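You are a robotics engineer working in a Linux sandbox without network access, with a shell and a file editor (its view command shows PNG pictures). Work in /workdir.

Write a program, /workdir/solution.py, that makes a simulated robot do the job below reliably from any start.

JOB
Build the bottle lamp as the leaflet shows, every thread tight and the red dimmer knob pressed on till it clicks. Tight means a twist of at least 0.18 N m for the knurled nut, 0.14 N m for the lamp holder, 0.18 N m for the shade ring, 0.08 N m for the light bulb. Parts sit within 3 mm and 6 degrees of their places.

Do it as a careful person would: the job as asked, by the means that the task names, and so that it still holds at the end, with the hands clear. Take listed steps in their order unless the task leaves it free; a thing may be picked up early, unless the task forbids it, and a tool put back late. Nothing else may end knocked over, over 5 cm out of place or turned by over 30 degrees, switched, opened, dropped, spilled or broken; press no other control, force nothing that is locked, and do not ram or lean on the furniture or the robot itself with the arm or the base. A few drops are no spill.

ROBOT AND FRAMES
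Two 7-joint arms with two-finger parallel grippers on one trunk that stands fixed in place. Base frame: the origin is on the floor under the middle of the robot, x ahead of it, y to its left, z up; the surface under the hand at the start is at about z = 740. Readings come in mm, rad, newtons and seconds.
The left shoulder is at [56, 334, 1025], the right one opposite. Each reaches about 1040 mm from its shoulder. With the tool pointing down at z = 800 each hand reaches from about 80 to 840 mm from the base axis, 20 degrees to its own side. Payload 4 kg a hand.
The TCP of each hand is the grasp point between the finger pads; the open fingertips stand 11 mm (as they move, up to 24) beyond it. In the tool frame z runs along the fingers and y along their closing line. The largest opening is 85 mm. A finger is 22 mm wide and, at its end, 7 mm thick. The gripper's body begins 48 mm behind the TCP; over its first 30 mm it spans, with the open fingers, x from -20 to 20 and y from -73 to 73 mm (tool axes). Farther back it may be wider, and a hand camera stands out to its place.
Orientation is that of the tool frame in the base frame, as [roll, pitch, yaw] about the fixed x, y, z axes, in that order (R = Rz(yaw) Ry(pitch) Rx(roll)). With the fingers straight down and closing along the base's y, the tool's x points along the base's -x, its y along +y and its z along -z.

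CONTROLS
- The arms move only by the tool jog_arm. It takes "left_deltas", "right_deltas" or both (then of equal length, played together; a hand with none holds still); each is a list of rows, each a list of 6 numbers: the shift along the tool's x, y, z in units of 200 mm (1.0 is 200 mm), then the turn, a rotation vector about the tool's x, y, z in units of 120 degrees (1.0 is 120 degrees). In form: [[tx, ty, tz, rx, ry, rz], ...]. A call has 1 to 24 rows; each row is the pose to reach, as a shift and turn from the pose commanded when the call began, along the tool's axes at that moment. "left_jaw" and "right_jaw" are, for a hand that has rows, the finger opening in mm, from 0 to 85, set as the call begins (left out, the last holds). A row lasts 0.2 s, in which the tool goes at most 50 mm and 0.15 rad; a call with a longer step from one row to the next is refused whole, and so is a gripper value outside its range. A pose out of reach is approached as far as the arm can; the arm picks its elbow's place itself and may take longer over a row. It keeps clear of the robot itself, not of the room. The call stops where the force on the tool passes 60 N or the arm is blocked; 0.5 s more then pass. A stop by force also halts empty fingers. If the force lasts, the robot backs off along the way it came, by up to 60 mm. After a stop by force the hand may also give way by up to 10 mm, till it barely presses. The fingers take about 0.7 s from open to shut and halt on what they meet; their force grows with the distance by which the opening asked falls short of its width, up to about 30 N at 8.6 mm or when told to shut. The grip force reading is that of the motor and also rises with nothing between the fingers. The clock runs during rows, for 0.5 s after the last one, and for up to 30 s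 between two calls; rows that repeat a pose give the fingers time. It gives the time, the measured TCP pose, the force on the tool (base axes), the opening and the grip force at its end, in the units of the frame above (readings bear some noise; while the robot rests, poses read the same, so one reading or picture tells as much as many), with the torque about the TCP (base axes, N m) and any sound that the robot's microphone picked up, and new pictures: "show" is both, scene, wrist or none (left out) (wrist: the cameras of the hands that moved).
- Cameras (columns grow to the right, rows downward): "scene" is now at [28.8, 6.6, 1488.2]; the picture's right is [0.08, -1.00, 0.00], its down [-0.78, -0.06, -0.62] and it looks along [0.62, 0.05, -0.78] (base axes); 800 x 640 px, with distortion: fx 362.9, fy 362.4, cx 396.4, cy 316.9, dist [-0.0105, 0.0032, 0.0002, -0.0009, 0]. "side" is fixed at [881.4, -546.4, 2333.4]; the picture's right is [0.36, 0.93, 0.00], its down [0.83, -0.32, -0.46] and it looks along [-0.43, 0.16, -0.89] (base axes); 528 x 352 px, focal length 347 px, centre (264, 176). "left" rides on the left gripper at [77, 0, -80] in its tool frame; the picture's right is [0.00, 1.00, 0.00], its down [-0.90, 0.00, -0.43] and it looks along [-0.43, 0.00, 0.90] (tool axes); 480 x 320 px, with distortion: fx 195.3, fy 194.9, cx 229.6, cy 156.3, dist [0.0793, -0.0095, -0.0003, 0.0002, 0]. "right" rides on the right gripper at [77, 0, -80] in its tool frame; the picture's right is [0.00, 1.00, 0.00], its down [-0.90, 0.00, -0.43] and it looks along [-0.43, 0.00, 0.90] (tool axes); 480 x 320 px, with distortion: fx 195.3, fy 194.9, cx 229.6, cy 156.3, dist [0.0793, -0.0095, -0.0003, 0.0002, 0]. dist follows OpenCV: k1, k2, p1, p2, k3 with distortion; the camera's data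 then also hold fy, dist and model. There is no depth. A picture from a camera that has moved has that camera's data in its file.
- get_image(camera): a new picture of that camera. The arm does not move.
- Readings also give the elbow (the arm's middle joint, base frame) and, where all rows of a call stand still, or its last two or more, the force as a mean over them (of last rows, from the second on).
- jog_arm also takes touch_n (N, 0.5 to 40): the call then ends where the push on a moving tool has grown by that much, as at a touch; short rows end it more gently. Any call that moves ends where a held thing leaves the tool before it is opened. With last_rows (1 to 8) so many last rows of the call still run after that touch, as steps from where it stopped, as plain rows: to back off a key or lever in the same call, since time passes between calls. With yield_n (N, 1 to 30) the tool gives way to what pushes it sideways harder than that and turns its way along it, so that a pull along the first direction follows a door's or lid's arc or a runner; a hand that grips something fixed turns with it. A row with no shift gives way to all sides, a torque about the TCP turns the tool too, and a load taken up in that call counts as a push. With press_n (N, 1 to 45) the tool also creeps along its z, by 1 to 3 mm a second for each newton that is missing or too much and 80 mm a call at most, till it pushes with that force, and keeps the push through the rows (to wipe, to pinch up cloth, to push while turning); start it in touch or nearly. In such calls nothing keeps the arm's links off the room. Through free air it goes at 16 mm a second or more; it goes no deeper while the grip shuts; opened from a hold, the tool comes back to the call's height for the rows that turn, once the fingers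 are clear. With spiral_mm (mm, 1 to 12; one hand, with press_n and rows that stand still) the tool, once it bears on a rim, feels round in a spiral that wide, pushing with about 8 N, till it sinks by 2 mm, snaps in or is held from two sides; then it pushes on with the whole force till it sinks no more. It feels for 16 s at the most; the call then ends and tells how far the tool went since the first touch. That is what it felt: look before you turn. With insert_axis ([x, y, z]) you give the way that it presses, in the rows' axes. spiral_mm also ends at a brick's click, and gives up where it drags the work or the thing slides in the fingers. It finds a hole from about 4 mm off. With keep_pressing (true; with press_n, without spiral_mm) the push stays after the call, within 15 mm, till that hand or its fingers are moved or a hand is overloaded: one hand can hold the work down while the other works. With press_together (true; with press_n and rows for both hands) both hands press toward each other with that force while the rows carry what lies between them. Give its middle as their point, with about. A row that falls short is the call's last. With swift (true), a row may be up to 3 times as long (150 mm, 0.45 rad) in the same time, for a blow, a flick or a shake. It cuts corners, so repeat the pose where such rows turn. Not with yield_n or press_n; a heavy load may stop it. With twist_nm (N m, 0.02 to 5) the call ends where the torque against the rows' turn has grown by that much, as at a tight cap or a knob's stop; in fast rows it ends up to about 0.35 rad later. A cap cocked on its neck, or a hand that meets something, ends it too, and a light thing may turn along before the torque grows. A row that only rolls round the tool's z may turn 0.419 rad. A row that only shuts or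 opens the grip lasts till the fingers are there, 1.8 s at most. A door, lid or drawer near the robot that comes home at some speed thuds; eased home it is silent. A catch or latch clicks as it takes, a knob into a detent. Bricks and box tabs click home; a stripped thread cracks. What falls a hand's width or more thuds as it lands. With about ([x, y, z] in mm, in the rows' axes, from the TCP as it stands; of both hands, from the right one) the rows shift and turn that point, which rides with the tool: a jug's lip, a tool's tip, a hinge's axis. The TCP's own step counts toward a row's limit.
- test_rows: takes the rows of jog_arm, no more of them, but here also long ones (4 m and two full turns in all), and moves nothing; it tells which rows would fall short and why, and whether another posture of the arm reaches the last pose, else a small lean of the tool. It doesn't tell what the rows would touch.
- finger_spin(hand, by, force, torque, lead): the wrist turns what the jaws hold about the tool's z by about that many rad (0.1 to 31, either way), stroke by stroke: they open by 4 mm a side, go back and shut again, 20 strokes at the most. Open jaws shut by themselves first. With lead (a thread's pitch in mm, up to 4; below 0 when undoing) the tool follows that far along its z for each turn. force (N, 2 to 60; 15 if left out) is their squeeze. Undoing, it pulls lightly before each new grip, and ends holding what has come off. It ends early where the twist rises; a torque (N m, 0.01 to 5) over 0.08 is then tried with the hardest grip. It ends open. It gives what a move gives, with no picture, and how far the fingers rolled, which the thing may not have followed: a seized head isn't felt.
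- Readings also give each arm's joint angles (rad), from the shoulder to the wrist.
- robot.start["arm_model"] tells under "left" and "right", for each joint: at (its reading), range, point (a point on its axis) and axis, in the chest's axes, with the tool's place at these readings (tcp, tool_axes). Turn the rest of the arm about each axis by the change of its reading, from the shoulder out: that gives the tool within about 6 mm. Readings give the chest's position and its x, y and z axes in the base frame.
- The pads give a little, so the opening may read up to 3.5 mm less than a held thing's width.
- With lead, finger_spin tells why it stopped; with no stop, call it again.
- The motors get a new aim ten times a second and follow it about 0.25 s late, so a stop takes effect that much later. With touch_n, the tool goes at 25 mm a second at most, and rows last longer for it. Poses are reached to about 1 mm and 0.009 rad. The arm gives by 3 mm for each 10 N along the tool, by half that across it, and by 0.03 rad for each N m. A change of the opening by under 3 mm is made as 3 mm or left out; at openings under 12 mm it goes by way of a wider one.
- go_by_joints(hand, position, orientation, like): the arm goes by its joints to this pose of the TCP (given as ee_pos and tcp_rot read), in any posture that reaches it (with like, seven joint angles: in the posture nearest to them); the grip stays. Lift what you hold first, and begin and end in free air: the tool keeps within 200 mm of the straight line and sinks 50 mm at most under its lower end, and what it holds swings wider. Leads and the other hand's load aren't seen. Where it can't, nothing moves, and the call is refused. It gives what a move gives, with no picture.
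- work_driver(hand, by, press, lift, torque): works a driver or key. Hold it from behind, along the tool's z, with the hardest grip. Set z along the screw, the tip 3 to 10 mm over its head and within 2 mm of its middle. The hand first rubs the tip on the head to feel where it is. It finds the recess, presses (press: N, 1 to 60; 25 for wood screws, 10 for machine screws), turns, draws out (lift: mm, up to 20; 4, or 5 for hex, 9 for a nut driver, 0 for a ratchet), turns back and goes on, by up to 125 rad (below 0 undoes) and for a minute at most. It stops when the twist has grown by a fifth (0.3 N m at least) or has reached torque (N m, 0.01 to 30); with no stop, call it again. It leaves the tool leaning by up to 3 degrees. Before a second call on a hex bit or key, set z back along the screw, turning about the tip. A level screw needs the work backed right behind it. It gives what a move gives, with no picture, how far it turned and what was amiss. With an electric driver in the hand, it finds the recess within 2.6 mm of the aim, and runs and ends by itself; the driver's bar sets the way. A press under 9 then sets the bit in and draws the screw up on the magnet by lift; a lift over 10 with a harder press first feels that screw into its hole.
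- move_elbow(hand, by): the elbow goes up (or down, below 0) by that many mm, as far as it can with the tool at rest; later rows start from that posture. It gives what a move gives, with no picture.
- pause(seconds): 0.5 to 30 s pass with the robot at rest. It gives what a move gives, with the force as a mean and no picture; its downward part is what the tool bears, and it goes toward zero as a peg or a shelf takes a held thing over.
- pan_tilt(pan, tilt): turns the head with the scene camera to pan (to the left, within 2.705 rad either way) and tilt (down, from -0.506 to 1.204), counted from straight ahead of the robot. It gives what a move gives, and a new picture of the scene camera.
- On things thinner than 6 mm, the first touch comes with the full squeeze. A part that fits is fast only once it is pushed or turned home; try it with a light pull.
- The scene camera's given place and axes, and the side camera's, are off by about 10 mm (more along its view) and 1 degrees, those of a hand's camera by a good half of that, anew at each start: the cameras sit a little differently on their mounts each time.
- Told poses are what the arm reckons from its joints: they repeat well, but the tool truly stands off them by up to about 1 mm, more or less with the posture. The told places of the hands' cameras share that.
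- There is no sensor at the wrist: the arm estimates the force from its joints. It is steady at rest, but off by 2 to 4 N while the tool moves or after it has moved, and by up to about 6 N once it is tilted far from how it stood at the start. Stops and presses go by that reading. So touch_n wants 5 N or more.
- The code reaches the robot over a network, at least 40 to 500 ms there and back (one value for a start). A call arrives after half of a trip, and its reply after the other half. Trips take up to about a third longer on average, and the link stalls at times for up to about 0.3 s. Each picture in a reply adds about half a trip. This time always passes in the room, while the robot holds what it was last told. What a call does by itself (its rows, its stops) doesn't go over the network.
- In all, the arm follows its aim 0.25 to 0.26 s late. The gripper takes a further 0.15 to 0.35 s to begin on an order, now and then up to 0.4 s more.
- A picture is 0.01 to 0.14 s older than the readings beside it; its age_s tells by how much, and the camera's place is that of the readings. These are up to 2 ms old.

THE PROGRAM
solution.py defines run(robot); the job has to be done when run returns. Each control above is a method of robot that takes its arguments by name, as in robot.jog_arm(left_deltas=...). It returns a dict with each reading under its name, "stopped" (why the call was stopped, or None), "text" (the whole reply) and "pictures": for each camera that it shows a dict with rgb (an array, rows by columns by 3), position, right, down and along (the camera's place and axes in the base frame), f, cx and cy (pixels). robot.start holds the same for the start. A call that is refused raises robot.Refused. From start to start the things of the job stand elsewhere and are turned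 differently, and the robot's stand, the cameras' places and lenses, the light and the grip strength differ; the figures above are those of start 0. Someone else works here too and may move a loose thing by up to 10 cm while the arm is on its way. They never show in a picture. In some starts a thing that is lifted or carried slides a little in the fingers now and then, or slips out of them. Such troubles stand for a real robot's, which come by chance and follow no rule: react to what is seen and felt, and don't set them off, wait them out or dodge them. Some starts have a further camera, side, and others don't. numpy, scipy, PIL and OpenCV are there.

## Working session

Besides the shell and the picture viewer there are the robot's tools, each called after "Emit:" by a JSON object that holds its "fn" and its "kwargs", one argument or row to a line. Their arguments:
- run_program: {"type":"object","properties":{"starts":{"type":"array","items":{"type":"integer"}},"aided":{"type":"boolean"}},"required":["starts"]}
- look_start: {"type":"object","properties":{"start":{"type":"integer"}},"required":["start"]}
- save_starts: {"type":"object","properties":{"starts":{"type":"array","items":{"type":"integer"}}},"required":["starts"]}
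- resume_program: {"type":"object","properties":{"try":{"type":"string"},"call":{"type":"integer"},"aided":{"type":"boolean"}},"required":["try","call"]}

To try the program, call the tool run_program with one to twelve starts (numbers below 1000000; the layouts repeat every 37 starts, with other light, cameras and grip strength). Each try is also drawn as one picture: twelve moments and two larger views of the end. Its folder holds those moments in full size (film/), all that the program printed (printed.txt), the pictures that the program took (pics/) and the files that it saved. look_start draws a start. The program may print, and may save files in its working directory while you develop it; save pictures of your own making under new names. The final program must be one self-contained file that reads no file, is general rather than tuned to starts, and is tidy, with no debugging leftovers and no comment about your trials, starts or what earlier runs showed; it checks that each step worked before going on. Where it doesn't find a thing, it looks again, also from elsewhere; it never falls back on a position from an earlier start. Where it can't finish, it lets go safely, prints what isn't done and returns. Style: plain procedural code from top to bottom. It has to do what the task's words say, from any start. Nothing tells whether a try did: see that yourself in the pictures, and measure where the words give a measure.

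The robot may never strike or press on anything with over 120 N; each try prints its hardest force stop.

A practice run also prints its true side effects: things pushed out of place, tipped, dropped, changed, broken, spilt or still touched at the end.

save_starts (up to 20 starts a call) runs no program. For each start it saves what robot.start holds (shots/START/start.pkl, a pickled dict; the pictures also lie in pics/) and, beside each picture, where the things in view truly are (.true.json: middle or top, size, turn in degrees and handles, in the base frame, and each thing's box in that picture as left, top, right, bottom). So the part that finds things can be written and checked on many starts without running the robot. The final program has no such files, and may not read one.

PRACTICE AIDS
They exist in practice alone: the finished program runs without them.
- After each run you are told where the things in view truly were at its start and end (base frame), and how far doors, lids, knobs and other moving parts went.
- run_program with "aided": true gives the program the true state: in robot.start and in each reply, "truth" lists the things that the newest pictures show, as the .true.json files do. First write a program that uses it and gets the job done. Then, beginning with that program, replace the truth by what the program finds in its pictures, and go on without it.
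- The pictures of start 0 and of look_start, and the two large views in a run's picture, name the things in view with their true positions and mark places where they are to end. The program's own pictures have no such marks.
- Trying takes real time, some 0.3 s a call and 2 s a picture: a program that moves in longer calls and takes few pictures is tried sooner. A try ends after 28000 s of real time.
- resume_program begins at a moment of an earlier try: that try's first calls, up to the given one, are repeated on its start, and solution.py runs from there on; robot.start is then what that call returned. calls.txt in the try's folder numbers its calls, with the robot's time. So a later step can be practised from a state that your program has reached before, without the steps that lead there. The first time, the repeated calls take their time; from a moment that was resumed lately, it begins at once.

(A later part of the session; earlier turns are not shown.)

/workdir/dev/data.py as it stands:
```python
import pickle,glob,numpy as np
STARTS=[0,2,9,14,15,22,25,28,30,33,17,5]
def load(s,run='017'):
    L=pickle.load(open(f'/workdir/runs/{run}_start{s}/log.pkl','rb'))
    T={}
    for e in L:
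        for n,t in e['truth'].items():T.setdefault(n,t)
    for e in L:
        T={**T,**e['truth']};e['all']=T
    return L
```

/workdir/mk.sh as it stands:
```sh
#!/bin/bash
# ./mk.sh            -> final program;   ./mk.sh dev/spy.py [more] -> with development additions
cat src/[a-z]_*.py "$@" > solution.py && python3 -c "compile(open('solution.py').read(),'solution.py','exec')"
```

```bash
cd /workdir && cat src/g_world.py
```

```text
# ---------------------------------------------------------------- what lies where

def part_posts(skip=()):
    return [post for name, place in STATE["parts"].items() if name not in skip for post in posts_of(name, place)]


def fixtures():
    """Posts for the bulb's stand and the pegs of the board."""
    stand = [(*on_board(-30 + x, -150 + y)[:2], 11.0, TABLE_Z, 765.0) for x in (-11, 11) for y in (-11, 11)]
    return stand + [(*on_board(-90, y)[:2], 4.5, TABLE_Z, 760.0) for y in (160, 230, 300)]


def obstacles(skip=()):
    """Posts for all that stands on the table; until it has been surveyed, one big post."""
    return part_posts(skip) + fixtures() if STATE["surveyed"] else [(600.0, 0.0, 600.0, TABLE_Z, 990.0)]


def lamp_parts():
    return ["foot"] + STATE["built"]


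def loose_kin(name):
    """The parts, not yet on the lamp, that have the same colour as this one."""
    return [other for other in LOOKS if LOOKS[other][0] == LOOKS[name][0] and other not in STATE["built"]]


def overlap(fits):
    return any(apart(a["centre"], b["centre"]) < 0.8 * (radius_of(m) + radius_of(n))
               for (m, a), (n, b) in itertools.combinations(fits.items(), 2))


def note_place(name, place):
    """Notes where a part is; what is built on the foot goes along with it."""
    STATE["parts"][name] = place
    for built in STATE["built"] if name == "foot" else []:
        before = STATE["parts"][built]
        STATE["parts"][built] = dict(before, centre=np.r_[seat_of(built)["centre"][:2], before["centre"][2]])


def seat_of(name):
    """The place of a part on the finished lamp, its spokes turned as the leaflet shows them from above."""
    centre = np.r_[STATE["parts"]["foot"]["centre"][:2], STEPS[name][0] + half_height(name)]
    guide = STATE["parts"]["carrier"]["spoke"] if name == "shade" else STATE["shaft"]
    return upright(centre + STATE["shaft"] * (name == "knob"), heading(guide) + 45)


def run_of(name):
    """How far above its seat a part rests before it is screwed or pressed home."""
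    return THREADS[name][0] if name in THREADS else 2.0 * (name == "knob")


# ---------------------------------------------------------------- looking

def look(hand):
    STATE["pictures"][hand] = call("get_image", camera=hand)["pictures"][hand]
    STATE["aim"][hand] = None
    return make_view(STATE["pictures"][hand], hand, pose(hand), opening(hand))


def look_at(target, radius, distances, slant, skip=()):
    """Takes a picture of the surroundings of a point, about slant off the vertical.

    It is taken from where little hides the point, the table is behind it, and it has not just been seen from.
    """
    azimuths, tilts, distances = combinations(np.arange(-180, 180, 20), (-10, 10, 30, 45, 60, 80), distances)
    rots = tool_rot(azimuths, tilts)
    rays = rots @ CAMERA_AXES[:, 2]
    eyes, bearings = target - distances[:, None] * rays, unit(rays[:, :2])
    positions, posts = eyes - rots @ CAMERA_PLACE, obstacles()
    seen = 1 - hidden(eyes[:, None], target + circle(radius, 8), part_posts(skip)).mean(1)
    backed = on_table(target + rays * (TABLE_Z - target[2]) / rays[:, 2:]) | (slant > 45)
    stale = sum(np.maximum(bearings @ bearing, 0) for point, bearing in STATE["looks"] if np.linalg.norm(point - target) < 30)
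    merits = 50 * seen + 10 * backed - 15 * stale - 0.4 * np.abs(np.abs(tilts - 25.5) - slant) - 0.06 * distances + jitter(len(rots))
    choices = []
    for hand in HANDS:
        gaps = clearance(hand, positions, rots, 85, posts)
        turns = np.abs(elbow_up(hand, positions, rots)[2] - usual_joints(hand, pose(hand))).max(1)
        way = np.linalg.norm(positions - pose(hand)[0], axis=1) + 100 * turns + 300 * STATE["parked"][hand]
        total = merits + np.where(gaps > 10, np.minimum(gaps, 28), -np.inf) + reach_merit(hand, [positions], rots) - 0.012 * way
        choices.append((total.max(), hand, total.argmax()))
    merit, hand, best = max(choices)
    if not np.isfinite(merit):
        raise StepFailed("no hand gets a look at it")
    STATE["looks"].append((target, bearings[best]))
    travel(hand, positions[best], rots[best], 85)
    return look(hand)


def look_closely(name, spot, slant, skip):
    """Takes a picture of a spot from a distance that suits the part's size."""
    return look_at(spot, radius_of(name), 1.5 * size_of(name) + np.array([160, 220, 300]), slant, skip)


def survey(_):
    """Looks over the table with both hands, calibrates their cameras and notes where the parts lie."""
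    views = []
    for hand, side in zip(HANDS, (1, -1)):
        for eye, azimuth, tilt, jaw in (((520, 290, 1165), 0, 25, 85), ((440, 150, 1130), -60, 8, 40),
                                        ((560, 260, 1150), -75, 50, 85), ((450, 240, 1150), 40, 25, 55)):
            rot = tool_rot(side * azimuth, tilt)
            travel(hand, np.array(eye) * [1, side, 1] - rot @ CAMERA_PLACE, rot, jaw)
            views.append(look(hand))
    calibrate(views)
    find_leaflet(views)
    find_parts(views)
    if "foot" not in STATE["parts"]:
        hunt("foot")
    STATE["surveyed"] = True


def find_parts(views):
    """Notes the places of all parts, sharing out the spots among those of one colour."""
    for kin in dict.fromkeys(tuple(loose_kin(name)) for name in LOOKS):
        blockers = part_posts()
        fits = [search(views, name, on_board(50, 0), (270, 600), blockers, 2 + len(kin)) + [None] for name in kin]
        shares = [{name: fit for name, fit in zip(kin, share) if fit} for share in itertools.product(*fits)]
        STATE["parts"].update(max((share for share in shares if not overlap(share)),
                                  key=lambda share: sum(fit["merit"] for fit in share.values())))


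def review(view, near, skip):
    """Notes which loose parts round a point have been moved."""
    for name, place in list(STATE["parts"].items()):
        if name not in lamp_parts() + skip and apart(place["centre"], near) < 220:
            blockers = part_posts([name])
            weight, colour, _ = evidence(view, name, place["centre"], place["axis"], level_moves(4.0), blockers)
            if weight > 0.3 and colour.max() < 0.2:
                for fit in search([view], name, place["centre"], (120, 120), blockers, 2)[:1]:
                    if convincing(name, fit):
                        STATE["parts"][name] = fit


def inspect(name):
    """Looks closely at where a part is thought to be and notes which one lies there and how.

    Gives the view if it is this part.
    """
    place, kin = STATE["parts"][name], loose_kin(name)
    skip = lamp_parts() if name == "foot" else [other for other in kin if other in STATE["parts"]
                                                and apart(STATE["parts"][other]["centre"], place["centre"]) < 15]
    spot = place["centre"] - UP * (90 if name == "foot" else 0)
    view = look_closely(name, spot, 35, skip)
    review(view, spot, skip)
    blockers = part_posts(skip)
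    fits = [(other, fit) for other in kin for tilt in LOOKS[other][1] for fit in fit_at([view], other, spot, tilt, blockers)]
    fits.append((name, polish([view], name, place["centre"], place["axis"], blockers)))
    found, fit = max(fits, key=lambda entry: entry[1]["merit"] * (1.08 if entry[0] == name else 1.0))
    if found == name and convincing(name, fit):
        note_place(name, fit)
        return view
    STATE["lost at"][name] = spot
    if name != "foot":
        del STATE["parts"][name]
    if convincing(found, fit):
        STATE["lost at"][name] = STATE["parts"].get(found, place)["centre"]
        STATE["parts"][found] = fit
    return None


def hunt(name):
    """Looks over the table, from where a part was last seen outward, and gives a close view of it."""
    last, refuted = np.r_[STATE["lost at"].get(name, on_board(0, 0))[:2], BOARD_Z], []
    spots = sorted((on_board(x, y) for x in (-110, 130) for y in (-450, -270, -90, 90, 270, 450)), key=lambda spot: apart(spot, last))
    for spot in [last, last] + spots:
        try:
            view = look_at(spot, 70.0, (300, 370, 450), 15)
        except StepFailed:
            continue
        blockers = part_posts(lamp_parts() if name == "foot" else [name])
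        for fit in search([view], name, spot, (190, 190), blockers, 6)[:2]:
            if convincing(name, fit, 0.7) and all(apart(fit["centre"], other) > 15 for other in refuted):
                note_place(name, fit)
                close = inspect(name)
                if close:
                    return close
                refuted.append(fit["centre"])
    raise StepFailed("it is nowhere to be seen")


def locate(name):
    """Makes sure where a loose part lies and gives a close view of it."""
    return (inspect(name) if name in STATE["parts"] else None) or hunt(name)


def see_which_way_up(name, view):
    """Takes a second look at a part that has fallen on one of its ends, and goes by both; gives the new view."""
    place, blockers = STATE["parts"][name], part_posts([name])
    views = [view, look_closely(name, place["centre"], 35, [name])]
    fit = max((polish(views, name, place["centre"], sign * place["axis"], blockers) for sign in (1, -1)), key=lambda fit: fit["score"])
    if convincing(name, fit):
        note_place(name, fit)
    return views[1]


def track(name, views):
    """Fits a loose part anew with the last of these views added; tells whether it is still there."""
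    place = STATE["parts"][name]
    blockers = blocking(views, place["centre"], 2 * size_of(name), part_posts([name]))
    centre = best_move(views[-1:], name, place["centre"], place["axis"], level_moves(7.0), blockers)[1]
    fits = [polish(views, name, start, place["axis"], blockers) for start in (place["centre"], centre)]
    fit = max(fits, key=lambda fit: fit["score"])
    last = rated(views[-1:], name, fit["centre"], fit["axis"], blockers)
    there = last["score"] > 0.2 or last["edges"] > 0.55
    if there:
        note_place(name, fit)
    return there


def see_lamp(view, blockers=(), skip=()):
    """Fits the foot with all that is built on it to a view and notes where it stands."""
    foot = STATE["parts"]["foot"]
    expected = np.r_[foot["centre"][:2], eye_of(view)[0][2] - 170]
    section = np.vstack([raised(SHAPES[name], STATE["parts"][name]["centre"][2] - expected[2])
                         for name in lamp_parts() if name != "knob" and name not in skip])
    for reach in (0, 120):
        tries = [slide(view, section, expected + [x, y, 0], UP, 12.0, blockers) for x, y in disc(reach, 17.0)]
        starts = [expected] + [start for _, start in sorted(tries, key=lambda entry: -entry[0])[:4]]
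        centre, _, support = max((refine([view], section, start, UP, (3, 3, 0), blockers=blockers) for start in starts),
                                 key=lambda fit: fit[2])
        if support > 0.52 and apart(centre, expected) < 5:
            break
    moved = apart(centre, expected) > 10
    if support < (0.5 if moved else 0.35):
        STATE["lamp unsure"] = True
        raise StepFailed("the lamp is not where it was")
    note_place("foot", dict(foot, centre=np.r_[centre[:2], foot["centre"][2]]))
    if moved:
        raise LampMoved("the lamp has been moved")


def see_hold(view):
    """Fits the held part to a view, in case it has slid or swung in the fingers since it was picked up.

    The round bulb may also have rolled sideways, which shows unless its globe hides its thread; its swing is left to see_swing.
    """
    hand, (position, rot) = view["hand"], view["tool"]
    hold = STATE["held"][hand]
    name, side = hold["name"], rot[:, 1]
    guess, height = carried(hold, rot, position), np.mean(GRIPS[name][:2]) - half_height(name)
    pivot = guess["centre"] + height * guess["axis"]
    across = unit(np.cross(pivot - eye_of(view)[0], side))
    frame = np.array([side, across, np.cross(side, across)]).T
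    rolls = name == "bulb" and angle_between(eye_of(view)[0] - pivot, guess["axis"]) > 45

    def fit_from(centre, axis, depth, lean):
        centre, axis, support = refine([view], raised(SHAPES[name], -height), centre + height * axis, axis,
                                       (0.2, 2.0, depth), (lean, 2.0 * rolls), (2.0, 1.25, 1.25), frame=frame)
        return support - 0.004 * angle_between(axis, guess["axis"]), centre - height * axis, axis

    axes = swung(guess["axis"], np.cross(side, guess["axis"]), np.arange(-15, 16, 3) if rolls else [0])
    firm = max((fit_from(pivot - height * axis, axis, 0, 0 if hold["sure"] else 1.0) for axis in axes), key=lambda fit: fit[0])
    moves = np.arange(-10, 10.1, 0.5)[:, None] * across
    axes = [firm[2]] if name == "bulb" else swung(guess["axis"], side, [0, -3, 3, -7, 7, -15, 15, -25, 25])
    tries = [(*best_move([view], name, pivot - height * axis, axis, moves), axis) for axis in axes]
    starts = [(pivot - height * axis, axis) for axis in axes[:3]] + [entry[1:] for entry in sorted(tries, key=lambda entry: -entry[0])[:3]]
    free = max((fit_from(centre, axis, 0.8, 4.0 * (name != "bulb")) for centre, axis in starts), key=lambda fit: fit[0])
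    support, centre, axis = free if free[0] > firm[0] + (0.09 if name == "shade" else 0.12) else firm
    if support < 0.22:
        raise StepFailed("it cannot be made out in the fingers")
    place = {"centre": centre, "axis": axis, "spoke": frame_along(axis, guess["axis"]) @ guess["spoke"]}
    note_hold(hand, name, place, hold["sure"])
    return place


def see_swing(view):
    """Finds how the bulb has swung about its globe between the pads, from a view that the other hand has taken along their line."""
    hand = other_hand(view["hand"])
    guess, (position, rot) = held_place(hand), pose(hand)
    out, toward = np.mean(GRIPS["bulb"][:2]) - half_height("bulb"), np.sign((eye_of(view)[0] - position) @ rot[:, 1])
    section, globe = raised(SHAPES["bulb"], -out), guess["centre"] + out * guess["axis"]
    x, y, z = position + rot @ [0, 27 * toward, fingertip(opening(hand))]
    finger, moves, tries = [(x, y, 13, z - 2, z + 200), (x, y, 21, z + 35, z + 200)], disc(7.0, 1.0) @ rot[:, ::2].T, []
    for axis in swung(guess["axis"], rot[:, 1], np.arange(-60, 61, 4)):
        points, outward, _ = outline(view, section, globe, axis, finger)
        votes = len(points) * (edge_votes(view, project(view, points + moves[:, None]), in_picture(view, points, outward)[1]) - 0.1)
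        tries.append((votes.max(), globe + moves[votes.argmax()], axis))
    fits = [refine([view], section, centre, axis, (2, 2, 0), (0, 4), blockers=finger, frame=rot[:, [2, 0, 1]])
            for _, centre, axis in [tries[len(tries) // 2]] + sorted(tries, key=lambda entry: -entry[0])[:9]]
    _, axis, support = max(fits, key=lambda fit: fit[2] - 0.002 * angle_between(fit[1], guess["axis"]))
    if support > 0.3:
        note_hold(hand, "bulb", lying(globe - out * axis, axis), True)


def note_hold(hand, name, place, sure):
    """Notes a part in the tool frame, and whether its tilt is sure, as that of a part that stood upright when it was gripped."""
    position, rot = pose(hand)
    hold = carried(place, rot.T, -rot.T @ position)
    STATE["held"][hand] = dict(hold, name=name, sure=sure, spheres=spheres_of(name, hold))


def held_place(hand):
    position, rot = pose(hand)
    return carried(STATE["held"][hand], rot, position)


def see_on_lamp(name):
    """Looks for a part on the lamp and notes it there; gives how far it is above its seat, or None if it is not seated."""
    seat, others = seat_of(name), [other for other in lamp_parts() if other != name]
    loose, play = name in ("knob", "shade"), 1.8 * (name == "collar")
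    view = look_closely(name, seat["centre"], 0 if name == "shade" else 60, [name] if name == "knob" else others + [name])
    hiding = posts_of(name, seat)
    see_lamp(view, hiding[-1:] if name == "shade" else hiding, [name])
    if name == "shade":
        bulb = refine([view], SHAPES["bulb"], STATE["parts"]["bulb"]["centre"], UP, (3, 3, 0), blockers=hiding[-1:])[0]
        note_place("foot", upright(np.r_[bulb[:2], STATE["parts"]["foot"]["centre"][2]]))
    seat = seat_of(name)
    blockers = [post for other in others for post in posts_of(other, STATE["parts"][other], 0.5)]
    blockers = [] if name == "shade" else blocking([view], seat["centre"], 3 * size_of(name), blockers + part_posts(others + [name]))
    rises = np.arange(-2.0, STEPS[name][1] - STEPS[name][0] + 6, 0.5)[:, None]
    moves, fits = np.vstack([rises * UP + aside for aside in (0 * UP, *circle(play, 6))]), []
    for moves, price in ((moves[moves[:, 2] < run_of(name) + 3], 1.0), (moves, 0.7)):
        centre = best_move([view], name, seat["centre"], UP, level_moves(9.0) if loose else moves, blockers)[1]
        centre = refine([view], SHAPES[name], centre, UP, (3, 3, 0) if loose else (play / 2, play / 2, 2), blockers=blockers)[0]
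        fits.append((price, rated([view], name, centre, UP, blockers)))
    fit = max(fits, key=lambda entry: entry[0] * entry[1]["score"])[1]
    if name in STATE["built"]:
        STATE["built"].remove(name)
    if fit["score"] < (0.09 if fit["edges"] > 0.42 or name in ("collar", "shade") else 0.27):
        STATE["parts"].pop(name, None)
        STATE["lost at"][name] = seat["centre"]
        return None
    spoke = find_spoke([view], name, fit, blockers) if name in SPOKED else fit["spoke"]
    STATE["parts"][name] = dict(fit, spoke=spoke)
    rise = fit["centre"][2] - seat["centre"][2]
    if apart(fit["centre"], seat["centre"]) > (2.0 if name == "shade" else 4.5) or rise > run_of(name) + 3.5:
        return None
    STATE["built"].append(name)
    STATE["parts"][name] = upright(seat["centre"] + np.clip(rise, 0, run_of(name)) * UP, heading(spoke))
    return rise
```

```bash
cd /workdir && ls runs | tail -30 && cat dev/spy.py && cat dev/d.sh dev/sum.sh && cat tmp/show.py && cat dev/vis.py
```

```text
034_start124
034_start125
034_start127
034_start128
034_start129
034_start130
034_start131
034_start133
034_start134
034_start135
035_start135
035_start15
035_start2
035_start28
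036_start135
036_start15
036_start41
036_start52
037_start225
037_start226
037_start229
037_start230
037_start231
037_start232
037_start237
037_start243
037_start246
037_start247
037_start250
037_start253


# ======================================================== development only
import pickle,time,traceback,copy
np.set_printoptions(precision=1,suppress=True,linewidth=190)
NAMES={'foot':'lamp foot','knob':'dimmer knob','cup':'brass foot cup','bottle':'drilled bottle','collar':'twine collar','cap':'brass neck cap','yellow bead':'yellow wooden bead','spacer':'white spacer','green bead':'green wooden bead','nut':'knurled nut','holder':'lamp holder','carrier':'shade carrier','ring':'shade ring','bulb':'light bulb','shade':'lamp shade'}
TR={};LOG=[];DET=open('detail.txt','w');CTX=[]
def say(*a):DET.write(' '.join(['%6.0f'%STATE['reply']['time'],*map(str,a)])+'\n');DET.flush()
def tool_angles(rot):
    a,r,p=Rotation.from_matrix(rot@np.diag([1.,-1,-1])).as_euler('ZXY',degrees=True);return np.array([a,-p,r]).round()
def err(n,pl):
    t=TR.get(NAMES[n])
    if t is None or pl is None:return '?'
    c=np.array(t['centre'],float)
    if n=='carrier':c[2]-=2.2
    tilt=angle_between(pl['axis'],UP)
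    dt=min(tilt,180-tilt)-min(t['tilt'],180-t['tilt']) if n in SYMMETRIC else tilt-t['tilt']
    d=pl['centre']-c
    return 'err %s tilt %.0f(%.0f)%s'%(d,tilt,t['tilt'],' !!' if np.hypot(*d[:2])>2.2 or abs(d[2])>2.5 or abs(dt)>5 else '')
class Tap:
    def __init__(s,r):s.r=r;s.start=r.start;s.Refused=r.Refused
    def __getattr__(s,n):
        def f(**a):
            r=getattr(s.r,n)(**a)
            for t in r.get('truth') or []:TR[t['name']]=dict(t,time=r.get('time'))
            ex=[l for l in r['text'].split('\n') if l.startswith(('heard','fingers rolled','the left tool went','the right tool went'))]
            if n=='go_by_joints' and r['time']>25 or n=='move_elbow' and a['by']>150:say('      NOTE',n,a['hand'],a.get('by'))
            if r.get('stopped') or ex or 'press_n' in a:
                h=a.get('hand') or ('left' if 'left_deltas' in a else 'right')
                say('     ',n,{k:v for k,v in a.items() if k in('press_n','touch_n','spiral_mm')},(r.get('stopped') or '')[:95].split(';')[0],ex,r.get(h+'_ee_pos'),'F',r.get(h+'_contact_force'),'w',r.get(h+'_grip_width'))
            return r
        return f
def spy(name,after):
    fn=globals()[name]
    def w(*a,**k):
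        CTX.append(name);t0=time.process_time()
        try:r=fn(*a,**k)
        finally:CTX.pop()
        try:
            m=after(r,*a)
            if m is not None:say('  '*len(CTX),name,m,'(%.1fs)'%(time.process_time()-t0) if time.process_time()-t0>4 else '')
        except Exception as e:say('spy',name,repr(e))
        return r
    globals()[name]=w
def _look(v,h):
    keep={k:copy.deepcopy(STATE.get(k)) for k in('parts','built','held','fallen','mounts','wood','board','leaflet','shaft','lost at')}
    LOG.append(dict(ctx=list(CTX),setbacks=STATE['setbacks'],cam=h,pic=STATE['pictures'][h],pose=v['tool'],w=v['width'],time=STATE['reply']['time'],all=dict(TR),state=keep,step=STATE.get('step')))
    return '#%d %s %s %s'%(len(LOG)-1,h[0],v['tool'][0].round(),tool_angles(v['tool'][1]))
def sc(n):
    p=STATE['parts'].get(n);return '%s score %.2f %s'%(n,p.get('score',-1),err(n,p)) if p else n+' none'
spy('look',_look)
spy('find_parts',lambda r,v:'\n'+'\n'.join('            '+sc(n) for n in LOOKS))
spy('inspect',lambda r,n:sc(n))
spy('track',lambda r,n,v:'%s %s'%(r,sc(n)))
spy('plan_grasp',lambda g,n,o:'%s %s'%(o.__name__,g and '%s merit %.1f phi %.0f tool %s jaw %.0f'%(g['hand'],g['merit'],np.degrees(np.arctan2(g['hold']['axis'][0],-g['hold']['axis'][2])),tool_angles(g['rot']),g['jaw'])))
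spy('grip',lambda r,h,n,p:'%s w %.1f'%(r,opening(h)))
_see_hold=see_hold
def see_hold(v):
    g=held_place(v['hand']);n=STATE['held'][v['hand']]['name'];p=_see_hold(v)
    say('  '*len(CTX),'see_hold',n,'moved',v['tool'][1].T@(p['centre']-g['centre']),'%.1f deg'%angle_between(p['axis'],g['axis']),err(n,p),'| prior',err(n,g).replace('!!','SLID'));return p
spy('see_lamp',lambda r,*a:err('foot',STATE['parts']['foot']))
spy('find_shaft',lambda r,*a:'%s %s %s'%(r,r and '%.1f at %.0f'%(np.linalg.norm(STATE['shaft']),heading(STATE['shaft'])),'lamp foot' in TR and wrap(TR['lamp foot']['yaw']-90)))
spy('see_on_lamp',lambda r,n:'rise %s %s true %s'%(r if r is None else round(r,1),sc(n),TR.get(NAMES[n],{}).get('foot_top_z')))
spy('lower_part',lambda r,h,n:'%s underside %.1f'%(r,underside(h)))
spy('press_knob',lambda r:STATE['clicked'])
spy('screw_down',lambda r,n:r)
spy('slide_lamp',lambda r:'')
spy('follow',lambda r,h,p,*a:None if r else 'NOTE short %s %s %s'%(h,pose(h)[0]-p,STATE['reply'][h+'_joint angles']))
spy('hunt',lambda r,n:n)
spy('set_down',lambda r,h:h)
spy('pass_over',lambda r,h:h)
spy('look_at',lambda *a:None)
spy('line_up',lambda *a:None)
spy('pick',lambda *a:None)
_persist=persist
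def persist(step,name):
    STATE['step']=name;say('STEP',name);return _persist(step,name)
import builtins;_print=builtins.print
def print(*a):
    import sys
    e=sys.exc_info()[1]
    if e is not None:say('FAILED' if isinstance(e,StepFailed) else 'FAILED BUG '+repr(e),*a,[f.name for f in traceback.extract_tb(e.__traceback__) if f.name not in('w','s','persist')])
    _print('%.0f'%STATE['reply']['time'],*a)
_run=run
def run(robot):
    for t in robot.start.get('truth') or []:TR[t['name']]=t
    try:_run(Tap(robot))
    except Exception as e:_print('CRASH',repr(e));say(traceback.format_exc())
    finally:
        print('robot time %.0f, cpu %.0f'%(STATE['reply']['time'],time.process_time()));pickle.dump(LOG,open('log.pkl','wb'))
_see_swing=see_swing
def see_swing(v):
    h=other_hand(v['hand']);g=held_place(h);LOG[-1]['other']=(pose(h),opening(h));_see_swing(v);p=held_place(h)
    say('see_swing','%.1f deg'%angle_between(p['axis'],g['axis']),err('bulb',p),'| prior',err('bulb',g).replace('!!','SLID'))
#!/bin/bash
# dev/d.sh run start from-time to-time
awk -v a=${3:-0} -v b=${4:-99999} '$1+0>=a && $1+0<=b && $1 ~ /^[0-9]+$/' /workdir/runs/$1_start$2/detail.txt | sed -e "s/the force on the tool changed by as much as was asked//; s/jog_arm //; s/stopped in //; s/ (left hand)://; s/ (right hand)://; s/{'touch_n': 6.0}/touch/; s/ it sank and bears again, or is held from two sides/sank/; s/the [a-z]* tool went since the first touch://; s/\[\] //; s/score -1.00 //; s/  */ /g; s/the twist at the wrist rose to the torque asked for/TWIST/" | cut -c1-200
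#!/bin/bash
# dev/sum.sh RUN : what went wrong in each start
for d in /workdir/runs/$1_start*; do echo "== ${d##*start}: $(tail -2 $d/printed.txt | tr '\n' ' ')"; grep -h "${2:-FAILED\|NOTE\|thud\|!!\|SLID\|spy \|set_down\|pass_over\|slide_lamp}" $d/detail.txt | grep -v '^  *[a-z]' | sed "s/  */ /g; s/'fit_part', //; s/'put_on', //; s/, 'play', 'jog', 'call'//; s/score -1.00 //; s/the force on the tool changed by as much as was asked//" | cut -c1-150 | head -${3:-14}; done
exec(open('/workdir/dev/vis.py').read())
# show.py run:start k k k ...
run,s=sys.argv[1].split(':');s=int(s);L=runlog(run,s)
ims=[]
for k in map(int,sys.argv[2:]):
    im=np.ascontiguousarray(L[k]['pic']['rgb'][:,:,::-1].astype(np.uint8));cv2.putText(im,str(k),(4,16),0,0.6,(0,0,255),2);ims.append(im)
while len(ims)%3:ims.append(0*ims[0])
cv2.imwrite('/workdir/tmp/o.png',np.vstack([np.hstack(ims[i:i+3]) for i in range(0,len(ims),3)]))
import sys,time;sys.path.insert(0,'/workdir/dev')
import glob
for f in sorted(glob.glob('/workdir/src/[a-z]_*.py')):exec(compile(open(f).read(),f,'exec'))
from data import *;from mont import mont
np.set_printoptions(precision=2,suppress=True,linewidth=190)
NAMES={'foot':'lamp foot','knob':'dimmer knob','cup':'brass foot cup','bottle':'drilled bottle','collar':'twine collar','cap':'brass neck cap','yellow bead':'yellow wooden bead','spacer':'white spacer','green bead':'green wooden bead','nut':'knurled nut','holder':'lamp holder','carrier':'shade carrier','ring':'shade ring','bulb':'light bulb','shade':'lamp shade'}
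SHORT={v:k for k,v in NAMES.items()}
def zero():STATE['mounts']={c:np.zeros(6) for c in('left','right','scene','side')}
zero();STATE['wood']={}
def V(e):return make_view(e['pic'],e['cam'],e['pose'],e['w'])
def tc(e,n):
    t=e['all'][NAMES[n]];c=np.array(t['centre'],float)
    if t['tilt']==0 and t['foot_top_z'][0]==749:c[2]=749+SHAPES[n][:,1].max()
    return c,t['tilt']
def crop(view,pts,lists,size=200,pad=8):
    px=project(view,pts);lo=px.min(0)-pad;hi=px.max(0)+pad;c=(lo+hi)/2;s=size/(hi-lo).max()
    M=np.array([[s,0,size/2-s*c[0]],[0,s,size/2-s*c[1]]])
    im=cv2.warpAffine(view['rgb'][:,:,::-1].astype(np.uint8),M,(size,size),flags=cv2.INTER_CUBIC)
    for q,col in lists:
        for u in q@M[:,:2].T+M[:,2]:cv2.circle(im,(int(u[0]*16),int(u[1]*16)),14,col,-1,cv2.LINE_AA,4)
    return im
import os
if os.path.exists('/workdir/tmp/refcal_tool.pkl'):REF=pickle.load(open('/workdir/tmp/refcal_tool.pkl','rb'))
def useref(s):
    for h in HANDS:STATE['mounts'][h]=REF[s,h][:6].copy()
def overlay(v,sec,c,ax,size=200,edges=True):
    p,o,b=outline(v,sec,c,ax)
    if len(p)<3:return np.zeros((size,size,3),np.uint8)
    return crop(v,p,[(project(v,p),(0,0,255))],size)
RUNCAL=pickle.load(open('/workdir/tmp/runcal.pkl','rb'))
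def usecal(s):
    STATE['mounts']=dict(RUNCAL[s][0]);STATE['board']=RUNCAL[s][1];STATE['wood']=RUNCAL[s][2] if len(RUNCAL[s])>2 else {}
def fresh(s=0):
    st=pickle.load(open(f'/workdir/shots/{s%37}/start.pkl','rb'))
    STATE.update({"reply":st,"arms": {hand: arm_model(st, hand) for hand in HANDS},"aim": {}, "parked": dict.fromkeys(HANDS, False), "held": {}, "clicked": False,
                  "pictures": {}, "parts": {}, "built": [], "fallen": set(), "lost at": {},
                  "surveyed": True, "looks": [], "lamp unsure": False, "setbacks": 0, "random": np.random.default_rng(1)})
def perr(n,pl,T):
    t=T.get(NAMES[n])
    if t is None:return '?'
    c=np.array(t['centre'],float)
    if n=='carrier':c[2]-=2.2
    tilt=angle_between(pl['axis'],UP)
    dt=min(tilt,180-tilt)-min(t['tilt'],180-t['tilt']) if n in SYMMETRIC else tilt-t['tilt']
    d=pl['centre']-c
    return ' !%s %.0f'%(d.round(1),dt) if np.hypot(*d[:2])>2 or abs(d[2])>2.5 or abs(dt)>4 else ''
def runlog(run,s):return pickle.load(open(f'/workdir/runs/{run}_start{s}/log.pkl','rb'))
def adopt(e,s=0):
    import copy
    fresh(s);STATE.update({k:copy.deepcopy(v) for k,v in e['state'].items() if v is not None})
    for h in STATE['held'].values():h.setdefault('sure',h.get('stood',False))
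    return V(e)
def true_place(e,n):
    t=e['all'][NAMES[n]];c=np.array(t['centre'],float)
    if n=='carrier':c[2]-=2.2
    return c,t['tilt']
```

```bash
cd /workdir && cat src/c_shapes.py
```

```text
# ---------------------------------------------------------------- the parts

def turned(*loops):
    """Section of a turned part from counter-clockwise loops of (radius, height), its middle put at height 0.

    Each row is a corner, the step to the next one, that face's normal and the normal of the face before.
    """
    rows = []
    for loop in loops:
        corners = np.array(loop, float)
        steps = np.roll(corners, -1, 0) - corners
        normals = unit(steps[:, ::-1] * [1, -1])
        rows.append(np.hstack([corners, steps, normals, np.roll(normals, 1, 0)]))
    section = np.vstack(rows)
    section[:, 1] -= section[:, 1].max() / 2
    return section


def raised(section, by):
    return section + by * np.eye(8)[1]


def tube(inner, outer, height, bottom=0.0):
    return [(inner, bottom), (outer, bottom), (outer, bottom + height), (inner, bottom + height)]


def bead(radius, height, end):
    bulge = np.linspace(-1, 1, 7)
    flank = zip(np.sqrt(radius ** 2 - (radius ** 2 - end ** 2) * bulge ** 2), (bulge + 1) * height / 2)
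    return [(5.6, 0), *flank, (5.6, height)]


SHAPES = {
    "foot": turned([(0, 0), (71, 0), (72, 23.6), (68.2, 28), (4.8, 28), (4.8, 229), (0, 229)]),
    "knob": turned([(3, 0), (10.3, 0), (10.4, 14.3), (8.9, 16), (0, 16), (0, 10), (3, 10)]),
    "cup": turned([(5.5, 0), (29.3, 0), (29.7, 12.7), (27.7, 12.7), (27.3, 4.5), (5.5, 4.5)]),
    "bottle": turned([(5.5, 0), (25.8, 0), (25.8, 72), (24.4, 79.7), (20.8, 86), (13, 90), (12.8, 120), (5.5, 120)]),
    "collar": turned(tube(14.8, 18.2, 13.4)),
    "cap": turned([(14, 0), (16.8, 0), (16.8, 9.5), (10, 13), (5.4, 13), (5.4, 8), (14, 8)]),
    "yellow bead": turned(bead(16.05, 22, 11.5)),
    "spacer": turned(tube(5.5, 10.9, 10)),
    "green bead": turned(bead(13.4, 18, 9.4)),
    "nut": turned(tube(5.1, 13.2, 11)),
    "holder": turned([(5.2, 0), (12, 0), (16.4, 4.7), (16.9, 18), (20.8, 18), (20.8, 22), (13.9, 22), (13.7, 52),
                      (6.6, 52), (6.6, 33), (0, 33), (0, 8), (5.2, 8)]),
    "carrier": turned(tube(14.7, 20.8, 8.8)),
    "ring": turned(tube(14.6, 20, 11.6)),
    "bulb": turned([(0, 0), (2.7, 0), (6, 3), (6, 19), (6.8, 19.5),
                    *[(21.15 * np.cos(angle), 47.85 + 21.15 * np.sin(angle)) for angle in np.radians(np.arange(-30, 80, 15))], (0, 69)]),
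    "shade": turned([(68.8, 0), (69.8, 0), (44.7, 92), (43.7, 92)], [(0, 100), (9, 100), (9, 110.3), (3.8, 116), (0, 116)]),
}

# Ranges of redness, blueness, tint and lightness, all in logs of the board's colour.
MATERIALS = {
    "red": [(0.42, 9, -0.3, 0.7, -9, 9, -9, 9)],
    "blue": [(-9, -0.33, 0.55, 9, -9, 9, -9, 9)],
    "green": [(-9, -0.36, -9, 0.0, -9, 9, -9, 9)],
    "yellow": [(-0.09, 0.045, -9, -0.52, -9, 9, -9, 9)],
    "brass": [(0.04, 0.4, -9, -0.27, -9, 9, -9, 9), (-0.2, 0.1, -9, 0.1, -9, 9, 0.33, 9)],
    "white": [(-9, 9, 0.13, 0.38, -0.05, 0.07, -0.7, 9)],
    "black": [(-9, 9, 0.02, 0.4, -0.09, 0.08, -9, -0.42)],
    "walnut": [(-9, 0.36, -0.25, 0.35, 0.075, 9, -9, -0.1)],
    "twine": [(0.03, 0.18, -0.33, -0.055, -9, 0.07, -9, -0.08)],
    "cream": [(-0.11, -0.03, 0.0, 0.14, -9, 9, -9, 9)],
}

# What each part is made of, and the tilts at which it can rest.
LOOKS = {
    "foot": ("walnut", (0,)), "shade": ("cream", (0, 75.5, 180)), "bottle": ("blue", (0, 90)),
    "cup": ("brass", (0, 180, 90)), "carrier": ("brass", (0, 180)), "bulb": ("white", (71, 0)),
    "holder": ("white", (103, 0, 180)), "knob": ("red", (0, 180, 90)), "green bead": ("green", (0, 90)),
    "yellow bead": ("yellow", (0, 90)), "cap": ("brass", (0, 180, 90)), "ring": ("black", (0, 90)),
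    "nut": ("white", (0, 90)), "spacer": ("white", (0, 90)), "collar": ("twine", (0, 90)),
}
SYMMETRIC = ("collar", "yellow bead", "spacer", "green bead", "nut", "ring")
SPOKED = ("carrier", "shade")


def half_height(name):
    return SHAPES[name][:, 1].max()


def radius_of(name):
    return SHAPES[name][:, 0].max()


def size_of(name):
    return float(np.hypot(*SHAPES[name][:, :2].T).max())


def reach_along(name, axis, direction):
    """How far the part extends from its middle in a direction."""
    cosine = np.clip(axis @ direction, -1, 1)
    return (SHAPES[name][:, :2] @ [np.sqrt(1 - cosine ** 2), cosine]).max()


def girth(section, heights):
    """The outer radius of a turned shape at these heights."""
    share = (np.asarray(heights, float)[..., None] - section[:, 1]) / np.where(section[:, 3] == 0, 1e-9, section[:, 3])
    return np.where((share >= 0) & (share <= 1), section[:, 0] + share * section[:, 2], 0).max(-1)


def grip_width(name):
    return 2 * float(girth(SHAPES[name], np.mean(GRIPS[name][:2]) - half_height(name)))


def slices(section, tolerance):
    """Stacked cylinders (radius, bottom, top) that enclose a turned shape within a tolerance."""
    heights = np.arange(section[:, 1].min() + 0.25, section[:, 1].max(), 0.5)
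    found = []
    for height, radius in zip(heights, girth(section, heights)):
        if found and max(found[-1][0], radius) - min(found[-1][3], radius) < tolerance * (1 + radius / 30):
            found[-1] = [max(found[-1][0], radius), found[-1][1], height + 0.25, min(found[-1][3], radius)]
        else:
            found.append([radius, height - 0.25, height + 0.25, radius])
    return np.array(found)[:, :3]


def spoke_points(name, place, radii):
    """Points on the four spokes of the carrier or the shade."""
    height = -2.5 if name == "carrier" else 33.0
    spokes = np.array([place["spoke"], np.cross(place["axis"], place["spoke"])])
    return place["centre"] + height * place["axis"] + (np.vstack([spokes, -spokes])[:, None] * np.array(radii)[:, None]).reshape(-1, 3)


def upright(centre, turn=45.0):
    """A place: the middle of a part, its axis and, for what has spokes, the direction of one."""
    return {"centre": np.asarray(centre, float), "axis": UP, "spoke": level(turn)}


def lying(centre, axis):
    return {"centre": centre, "axis": axis, "spoke": frame_along(axis)[:, 0]}


def carried(place, rot, position=0 * UP):
    """A place that is turned about the origin and then shifted."""
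    return {"centre": position + rot @ place["centre"], "axis": rot @ place["axis"], "spoke": rot @ place["spoke"]}


def posts_of(name, place, tolerance=2.2):
    """Upright cylinders (x, y, radius, bottom, top) that enclose a part."""
    cosine = abs(place["axis"][2])
    sine = np.sqrt(max(1 - cosine ** 2, 0))
    posts = []
    for radius, bottom, top in slices(SHAPES[name], tolerance):
        cuts = np.linspace(bottom, top, 2 + int((top - bottom) * sine / 12))
        for low, high in zip(cuts, cuts[1:]):
            x, y, z = place["centre"] + place["axis"] * (low + high) / 2
            extent = (high - low) / 2 * cosine + radius * sine
            posts.append((x, y, radius + (high - low) / 2 * sine * (0.25 + 0.75 * cosine), z - extent, z + extent))
    if name == "carrier":
        posts += [(x, y, 4.0, z - 2, z + 2) for x, y, z in spoke_points(name, place, np.arange(23, 76, 7))]
        posts += [(x, y, 5.0, z - 7, z + 7) for x, y, z in spoke_points(name, place, [78]) + 5 * place["axis"]]
    return posts


def spheres_of(name, place):
    """Spheres (x, y, z, radius) that stand for a part."""
    rows = []
    for x, y, radius, bottom, top in posts_of(name, upright(0 * UP, 0.0)):
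        size = min(radius, max((top - bottom) / 2, 3.0), 14.0)
        ring = radius - size
        angles = np.linspace(0, 360, 1 + int(4 * ring / max(size, 6)), endpoint=False)
        heights = np.linspace(bottom + size, top - size, max(1, int(np.ceil((top - bottom) / (1.6 * max(size, 8))))))
        rows += [(*(np.array([x, y, height]) + ring * level(angle)), size) for angle in angles for height in heights]
    rows = np.array(rows)
    frame = np.array([place["spoke"], np.cross(place["axis"], place["spoke"]), place["axis"]])
    return np.c_[place["centre"] + rows[:, :3] @ frame, rows[:, 3]]
```

```bash
cd /workdir && export OMP_NUM_THREADS=1 OPENBLAS_NUM_THREADS=1 && ./mk.sh dev/spy.py && python3 dev/smoke.py | tail -3; cat runs/037_start226/printed.txt runs/037_start243/printed.txt runs/037_start231/printed.txt
```

```text
0 robot time 0, cpu 29
smoke ok
holder: it does not sit right on the lamp
The lamp is built.
holder: it does not sit right on the lamp
The lamp is built.
yellow bead: it is no longer where it was
bulb: it does not go down to its seat
The lamp is built.
```

Emit:
{"fn": "run_program", "kwargs": {
  "starts": [226,243,231],
  "aided": true
}}

```text
start 226: the program ran to its end; ended at 1481 s after 507 calls; force stops 0; side effects: none; picture: runs/038_start226/film.png
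truly, at the start (base frame, mm): lamp foot middle [630.0, -23.0, 863.0], turned 134.0 degrees; brass foot cup middle [581.0, 146.0, 755.0], turned -77.0 degrees; drilled bottle middle [672.0, 132.0, 809.0], turned -90.0 degrees; twine collar middle [432.0, 234.0, 756.0], turned 82.0 degrees; brass neck cap middle [564.0, 370.0, 755.0], turned 11.0 degrees; yellow wooden bead middle [415.0, 178.0, 760.0], turned -130.0 degrees; white spacer middle [579.0, 226.0, 754.0], turned -59.0 degrees; green wooden bead middle [465.0, 336.0, 758.0], turned -85.0 degrees; shade carrier middle [497.0, -434.0, 755.0], turned -17.0 degrees; lamp shade middle [715.0, -408.0, 806.0], turned -170.0 degrees; knurled nut middle [656.0, 287.0, 754.0], turned -71.0 degrees; lamp holder middle [440.0, -106.0, 768.0], turned 72.0 degrees; shade ring middle [396.0, -239.0, 753.0], turned 118.0 degrees; light bulb middle [683.0, -218.0, 765.0], turned -172.0 degrees; dimmer knob middle [578.0, -191.0, 757.0], turned -40.0 degrees; lamp project board middle [572.0, -28.0, 752.0], turned -90.0 degrees
truly, at the end (base frame, mm): lamp foot middle [535.0, 13.0, 863.0], turned 144.0 degrees; brass foot cup middle [535.0, 13.0, 783.0], turned -83.0 degrees; drilled bottle middle [535.0, 13.0, 842.0], turned -67.0 degrees; twine collar middle [536.0, 13.0, 881.0], turned 56.0 degrees; brass neck cap middle [535.0, 13.0, 900.0], turned 10.0 degrees; yellow wooden bead middle [535.0, 13.0, 918.0], turned -138.0 degrees; white spacer middle [536.0, 13.0, 934.0], turned -65.0 degrees; green wooden bead middle [536.0, 13.0, 948.0], turned 56.0 degrees; shade carrier middle [536.0, 13.0, 999.0], turned 135.0 degrees; lamp shade middle [536.0, 11.0, 1053.0], turned -127.0 degrees; knurled nut middle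 [535.0, 13.0, 962.0], turned -80.0 degrees; lamp holder middle [535.0, 13.0, 996.0], turned -79.0 degrees; shade ring middle [535.0, 13.0, 1007.0], turned 4.0 degrees; light bulb middle [535.0, 13.0, 1037.0], turned -59.0 degrees; dimmer knob middle [566.0, 55.0, 785.0], turned 92.0 degrees
1481 The lamp is built.
1481 robot time 1481, cpu 67

start 243: the program ran to its end; ended at 1383 s after 500 calls; force stops 0; side effects: none; picture: runs/038_start243/film.png
truly, at the start (base frame, mm): lamp foot middle [633.0, -42.0, 863.0], turned 162.0 degrees; brass foot cup middle [635.0, 161.0, 755.0], turned 178.0 degrees; drilled bottle middle [663.0, 339.0, 809.0], turned 147.0 degrees; twine collar middle [528.0, 310.0, 756.0], turned -123.0 degrees; brass neck cap middle [491.0, 241.0, 755.0], turned -124.0 degrees; yellow wooden bead middle [567.0, 180.0, 760.0], turned -22.0 degrees; white spacer middle [565.0, 227.0, 754.0], turned -104.0 degrees; green wooden bead middle [501.0, 190.0, 758.0], turned 6.0 degrees; shade carrier middle [493.0, -352.0, 755.0], turned -122.0 degrees; lamp shade middle [689.0, -431.0, 807.0], turned -38.0 degrees; knurled nut middle [466.0, 330.0, 754.0], turned 78.0 degrees; lamp holder middle [682.0, -270.0, 768.0], turned -27.0 degrees; shade ring middle [496.0, -66.0, 755.0], turned -97.0 degrees; light bulb middle [682.0, -169.0, 765.0], turned -25.0 degrees; dimmer knob middle [777.0, -65.0, 757.0], turned -113.0 degrees; lamp project board middle [622.0, -28.0, 752.0], turned -90.0 degrees
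truly, at the end (base frame, mm): lamp foot middle [552.0, 33.0, 863.0], turned 133.0 degrees; brass foot cup middle [552.0, 32.0, 783.0], turned -168.0 degrees; drilled bottle middle [551.0, 33.0, 842.0], turned 131.0 degrees; twine collar middle [552.0, 32.0, 881.0], turned -124.0 degrees; brass neck cap middle [551.0, 33.0, 900.0], turned 55.0 degrees; yellow wooden bead middle [552.0, 33.0, 918.0], turned 20.0 degrees; white spacer middle [551.0, 33.0, 934.0], turned 71.0 degrees; green wooden bead middle [551.0, 33.0, 948.0], turned 3.0 degrees; shade carrier middle [552.0, 32.0, 999.0], turned 41.0 degrees; lamp shade middle [553.0, 33.0, 1053.0], turned 133.0 degrees; knurled nut middle [552.0, 33.0, 962.0], turned 145.0 degrees; lamp holder middle [552.0, 33.0, 996.0], turned -83.0 degrees; shade ring middle [552.0, 33.0, 1007.0], turned -153.0 degrees; light bulb middle [552.0, 33.0, 1037.0], turned -144.0 degrees; dimmer knob middle [590.0, 68.0, 785.0], turned -141.0 degrees
1339 shade: it is no longer where it was
1383 The lamp is built.
1383 robot time 1383, cpu 67

start 231: the program ran to its end; ended at 1360 s after 515 calls; force stops 0; side effects: none; picture: runs/038_start231/film.png
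truly, at the start (base frame, mm): lamp foot middle [569.0, 125.0, 863.0], turned -171.0 degrees; brass foot cup middle [577.0, 467.0, 755.0], turned -88.0 degrees; drilled bottle middle [668.0, 334.0, 809.0], turned -13.0 degrees; twine collar middle [584.0, 397.0, 756.0], turned 110.0 degrees; brass neck cap middle [585.0, 341.0, 755.0], turned -90.0 degrees; yellow wooden bead middle [426.0, 369.0, 760.0], turned -127.0 degrees; white spacer middle [672.0, 457.0, 754.0], turned -53.0 degrees; green wooden bead middle [536.0, 539.0, 758.0], turned 8.0 degrees; shade carrier middle [453.0, -160.0, 755.0], turned -72.0 degrees; lamp shade middle [673.0, -201.0, 807.0], turned -66.0 degrees; knurled nut middle [410.0, 427.0, 754.0], turned 82.0 degrees; lamp holder middle [392.0, -41.0, 761.0], turned 41.0 degrees; shade ring middle [421.0, 212.0, 755.0], turned 178.0 degrees; light bulb middle [707.0, 155.0, 765.0], turned 114.0 degrees; dimmer knob middle [719.0, -15.0, 757.0], turned -7.0 degrees; lamp project board middle [572.0, 122.0, 752.0], turned -90.0 degrees
truly, at the end (base frame, mm): lamp foot middle [569.0, 124.0, 863.0], turned -171.0 degrees; brass foot cup middle [570.0, 124.0, 783.0], turned -109.0 degrees; drilled bottle middle [570.0, 124.0, 842.0], turned -33.0 degrees; twine collar middle [570.0, 123.0, 881.0], turned -64.0 degrees; brass neck cap middle [570.0, 124.0, 900.0], turned -109.0 degrees; yellow wooden bead middle [570.0, 124.0, 918.0], turned 12.0 degrees; shade carrier middle [569.0, 124.0, 999.0], turned 97.0 degrees; lamp shade middle [570.0, 123.0, 1053.0], turned -80.0 degrees; lamp holder middle [569.0, 124.0, 996.0], turned 57.0 degrees; light bulb middle [569.0, 124.0, 1037.0], turned 89.0 degrees; dimmer knob middle [561.0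, 176.0, 785.0], turned -61.0 degrees
267 collar: it is no longer where it was
494 nut: it slipped out of the fingers
1322 shade: it is no longer where it was
1360 The lamp is built.
1360 robot time 1360, cpu 80
```

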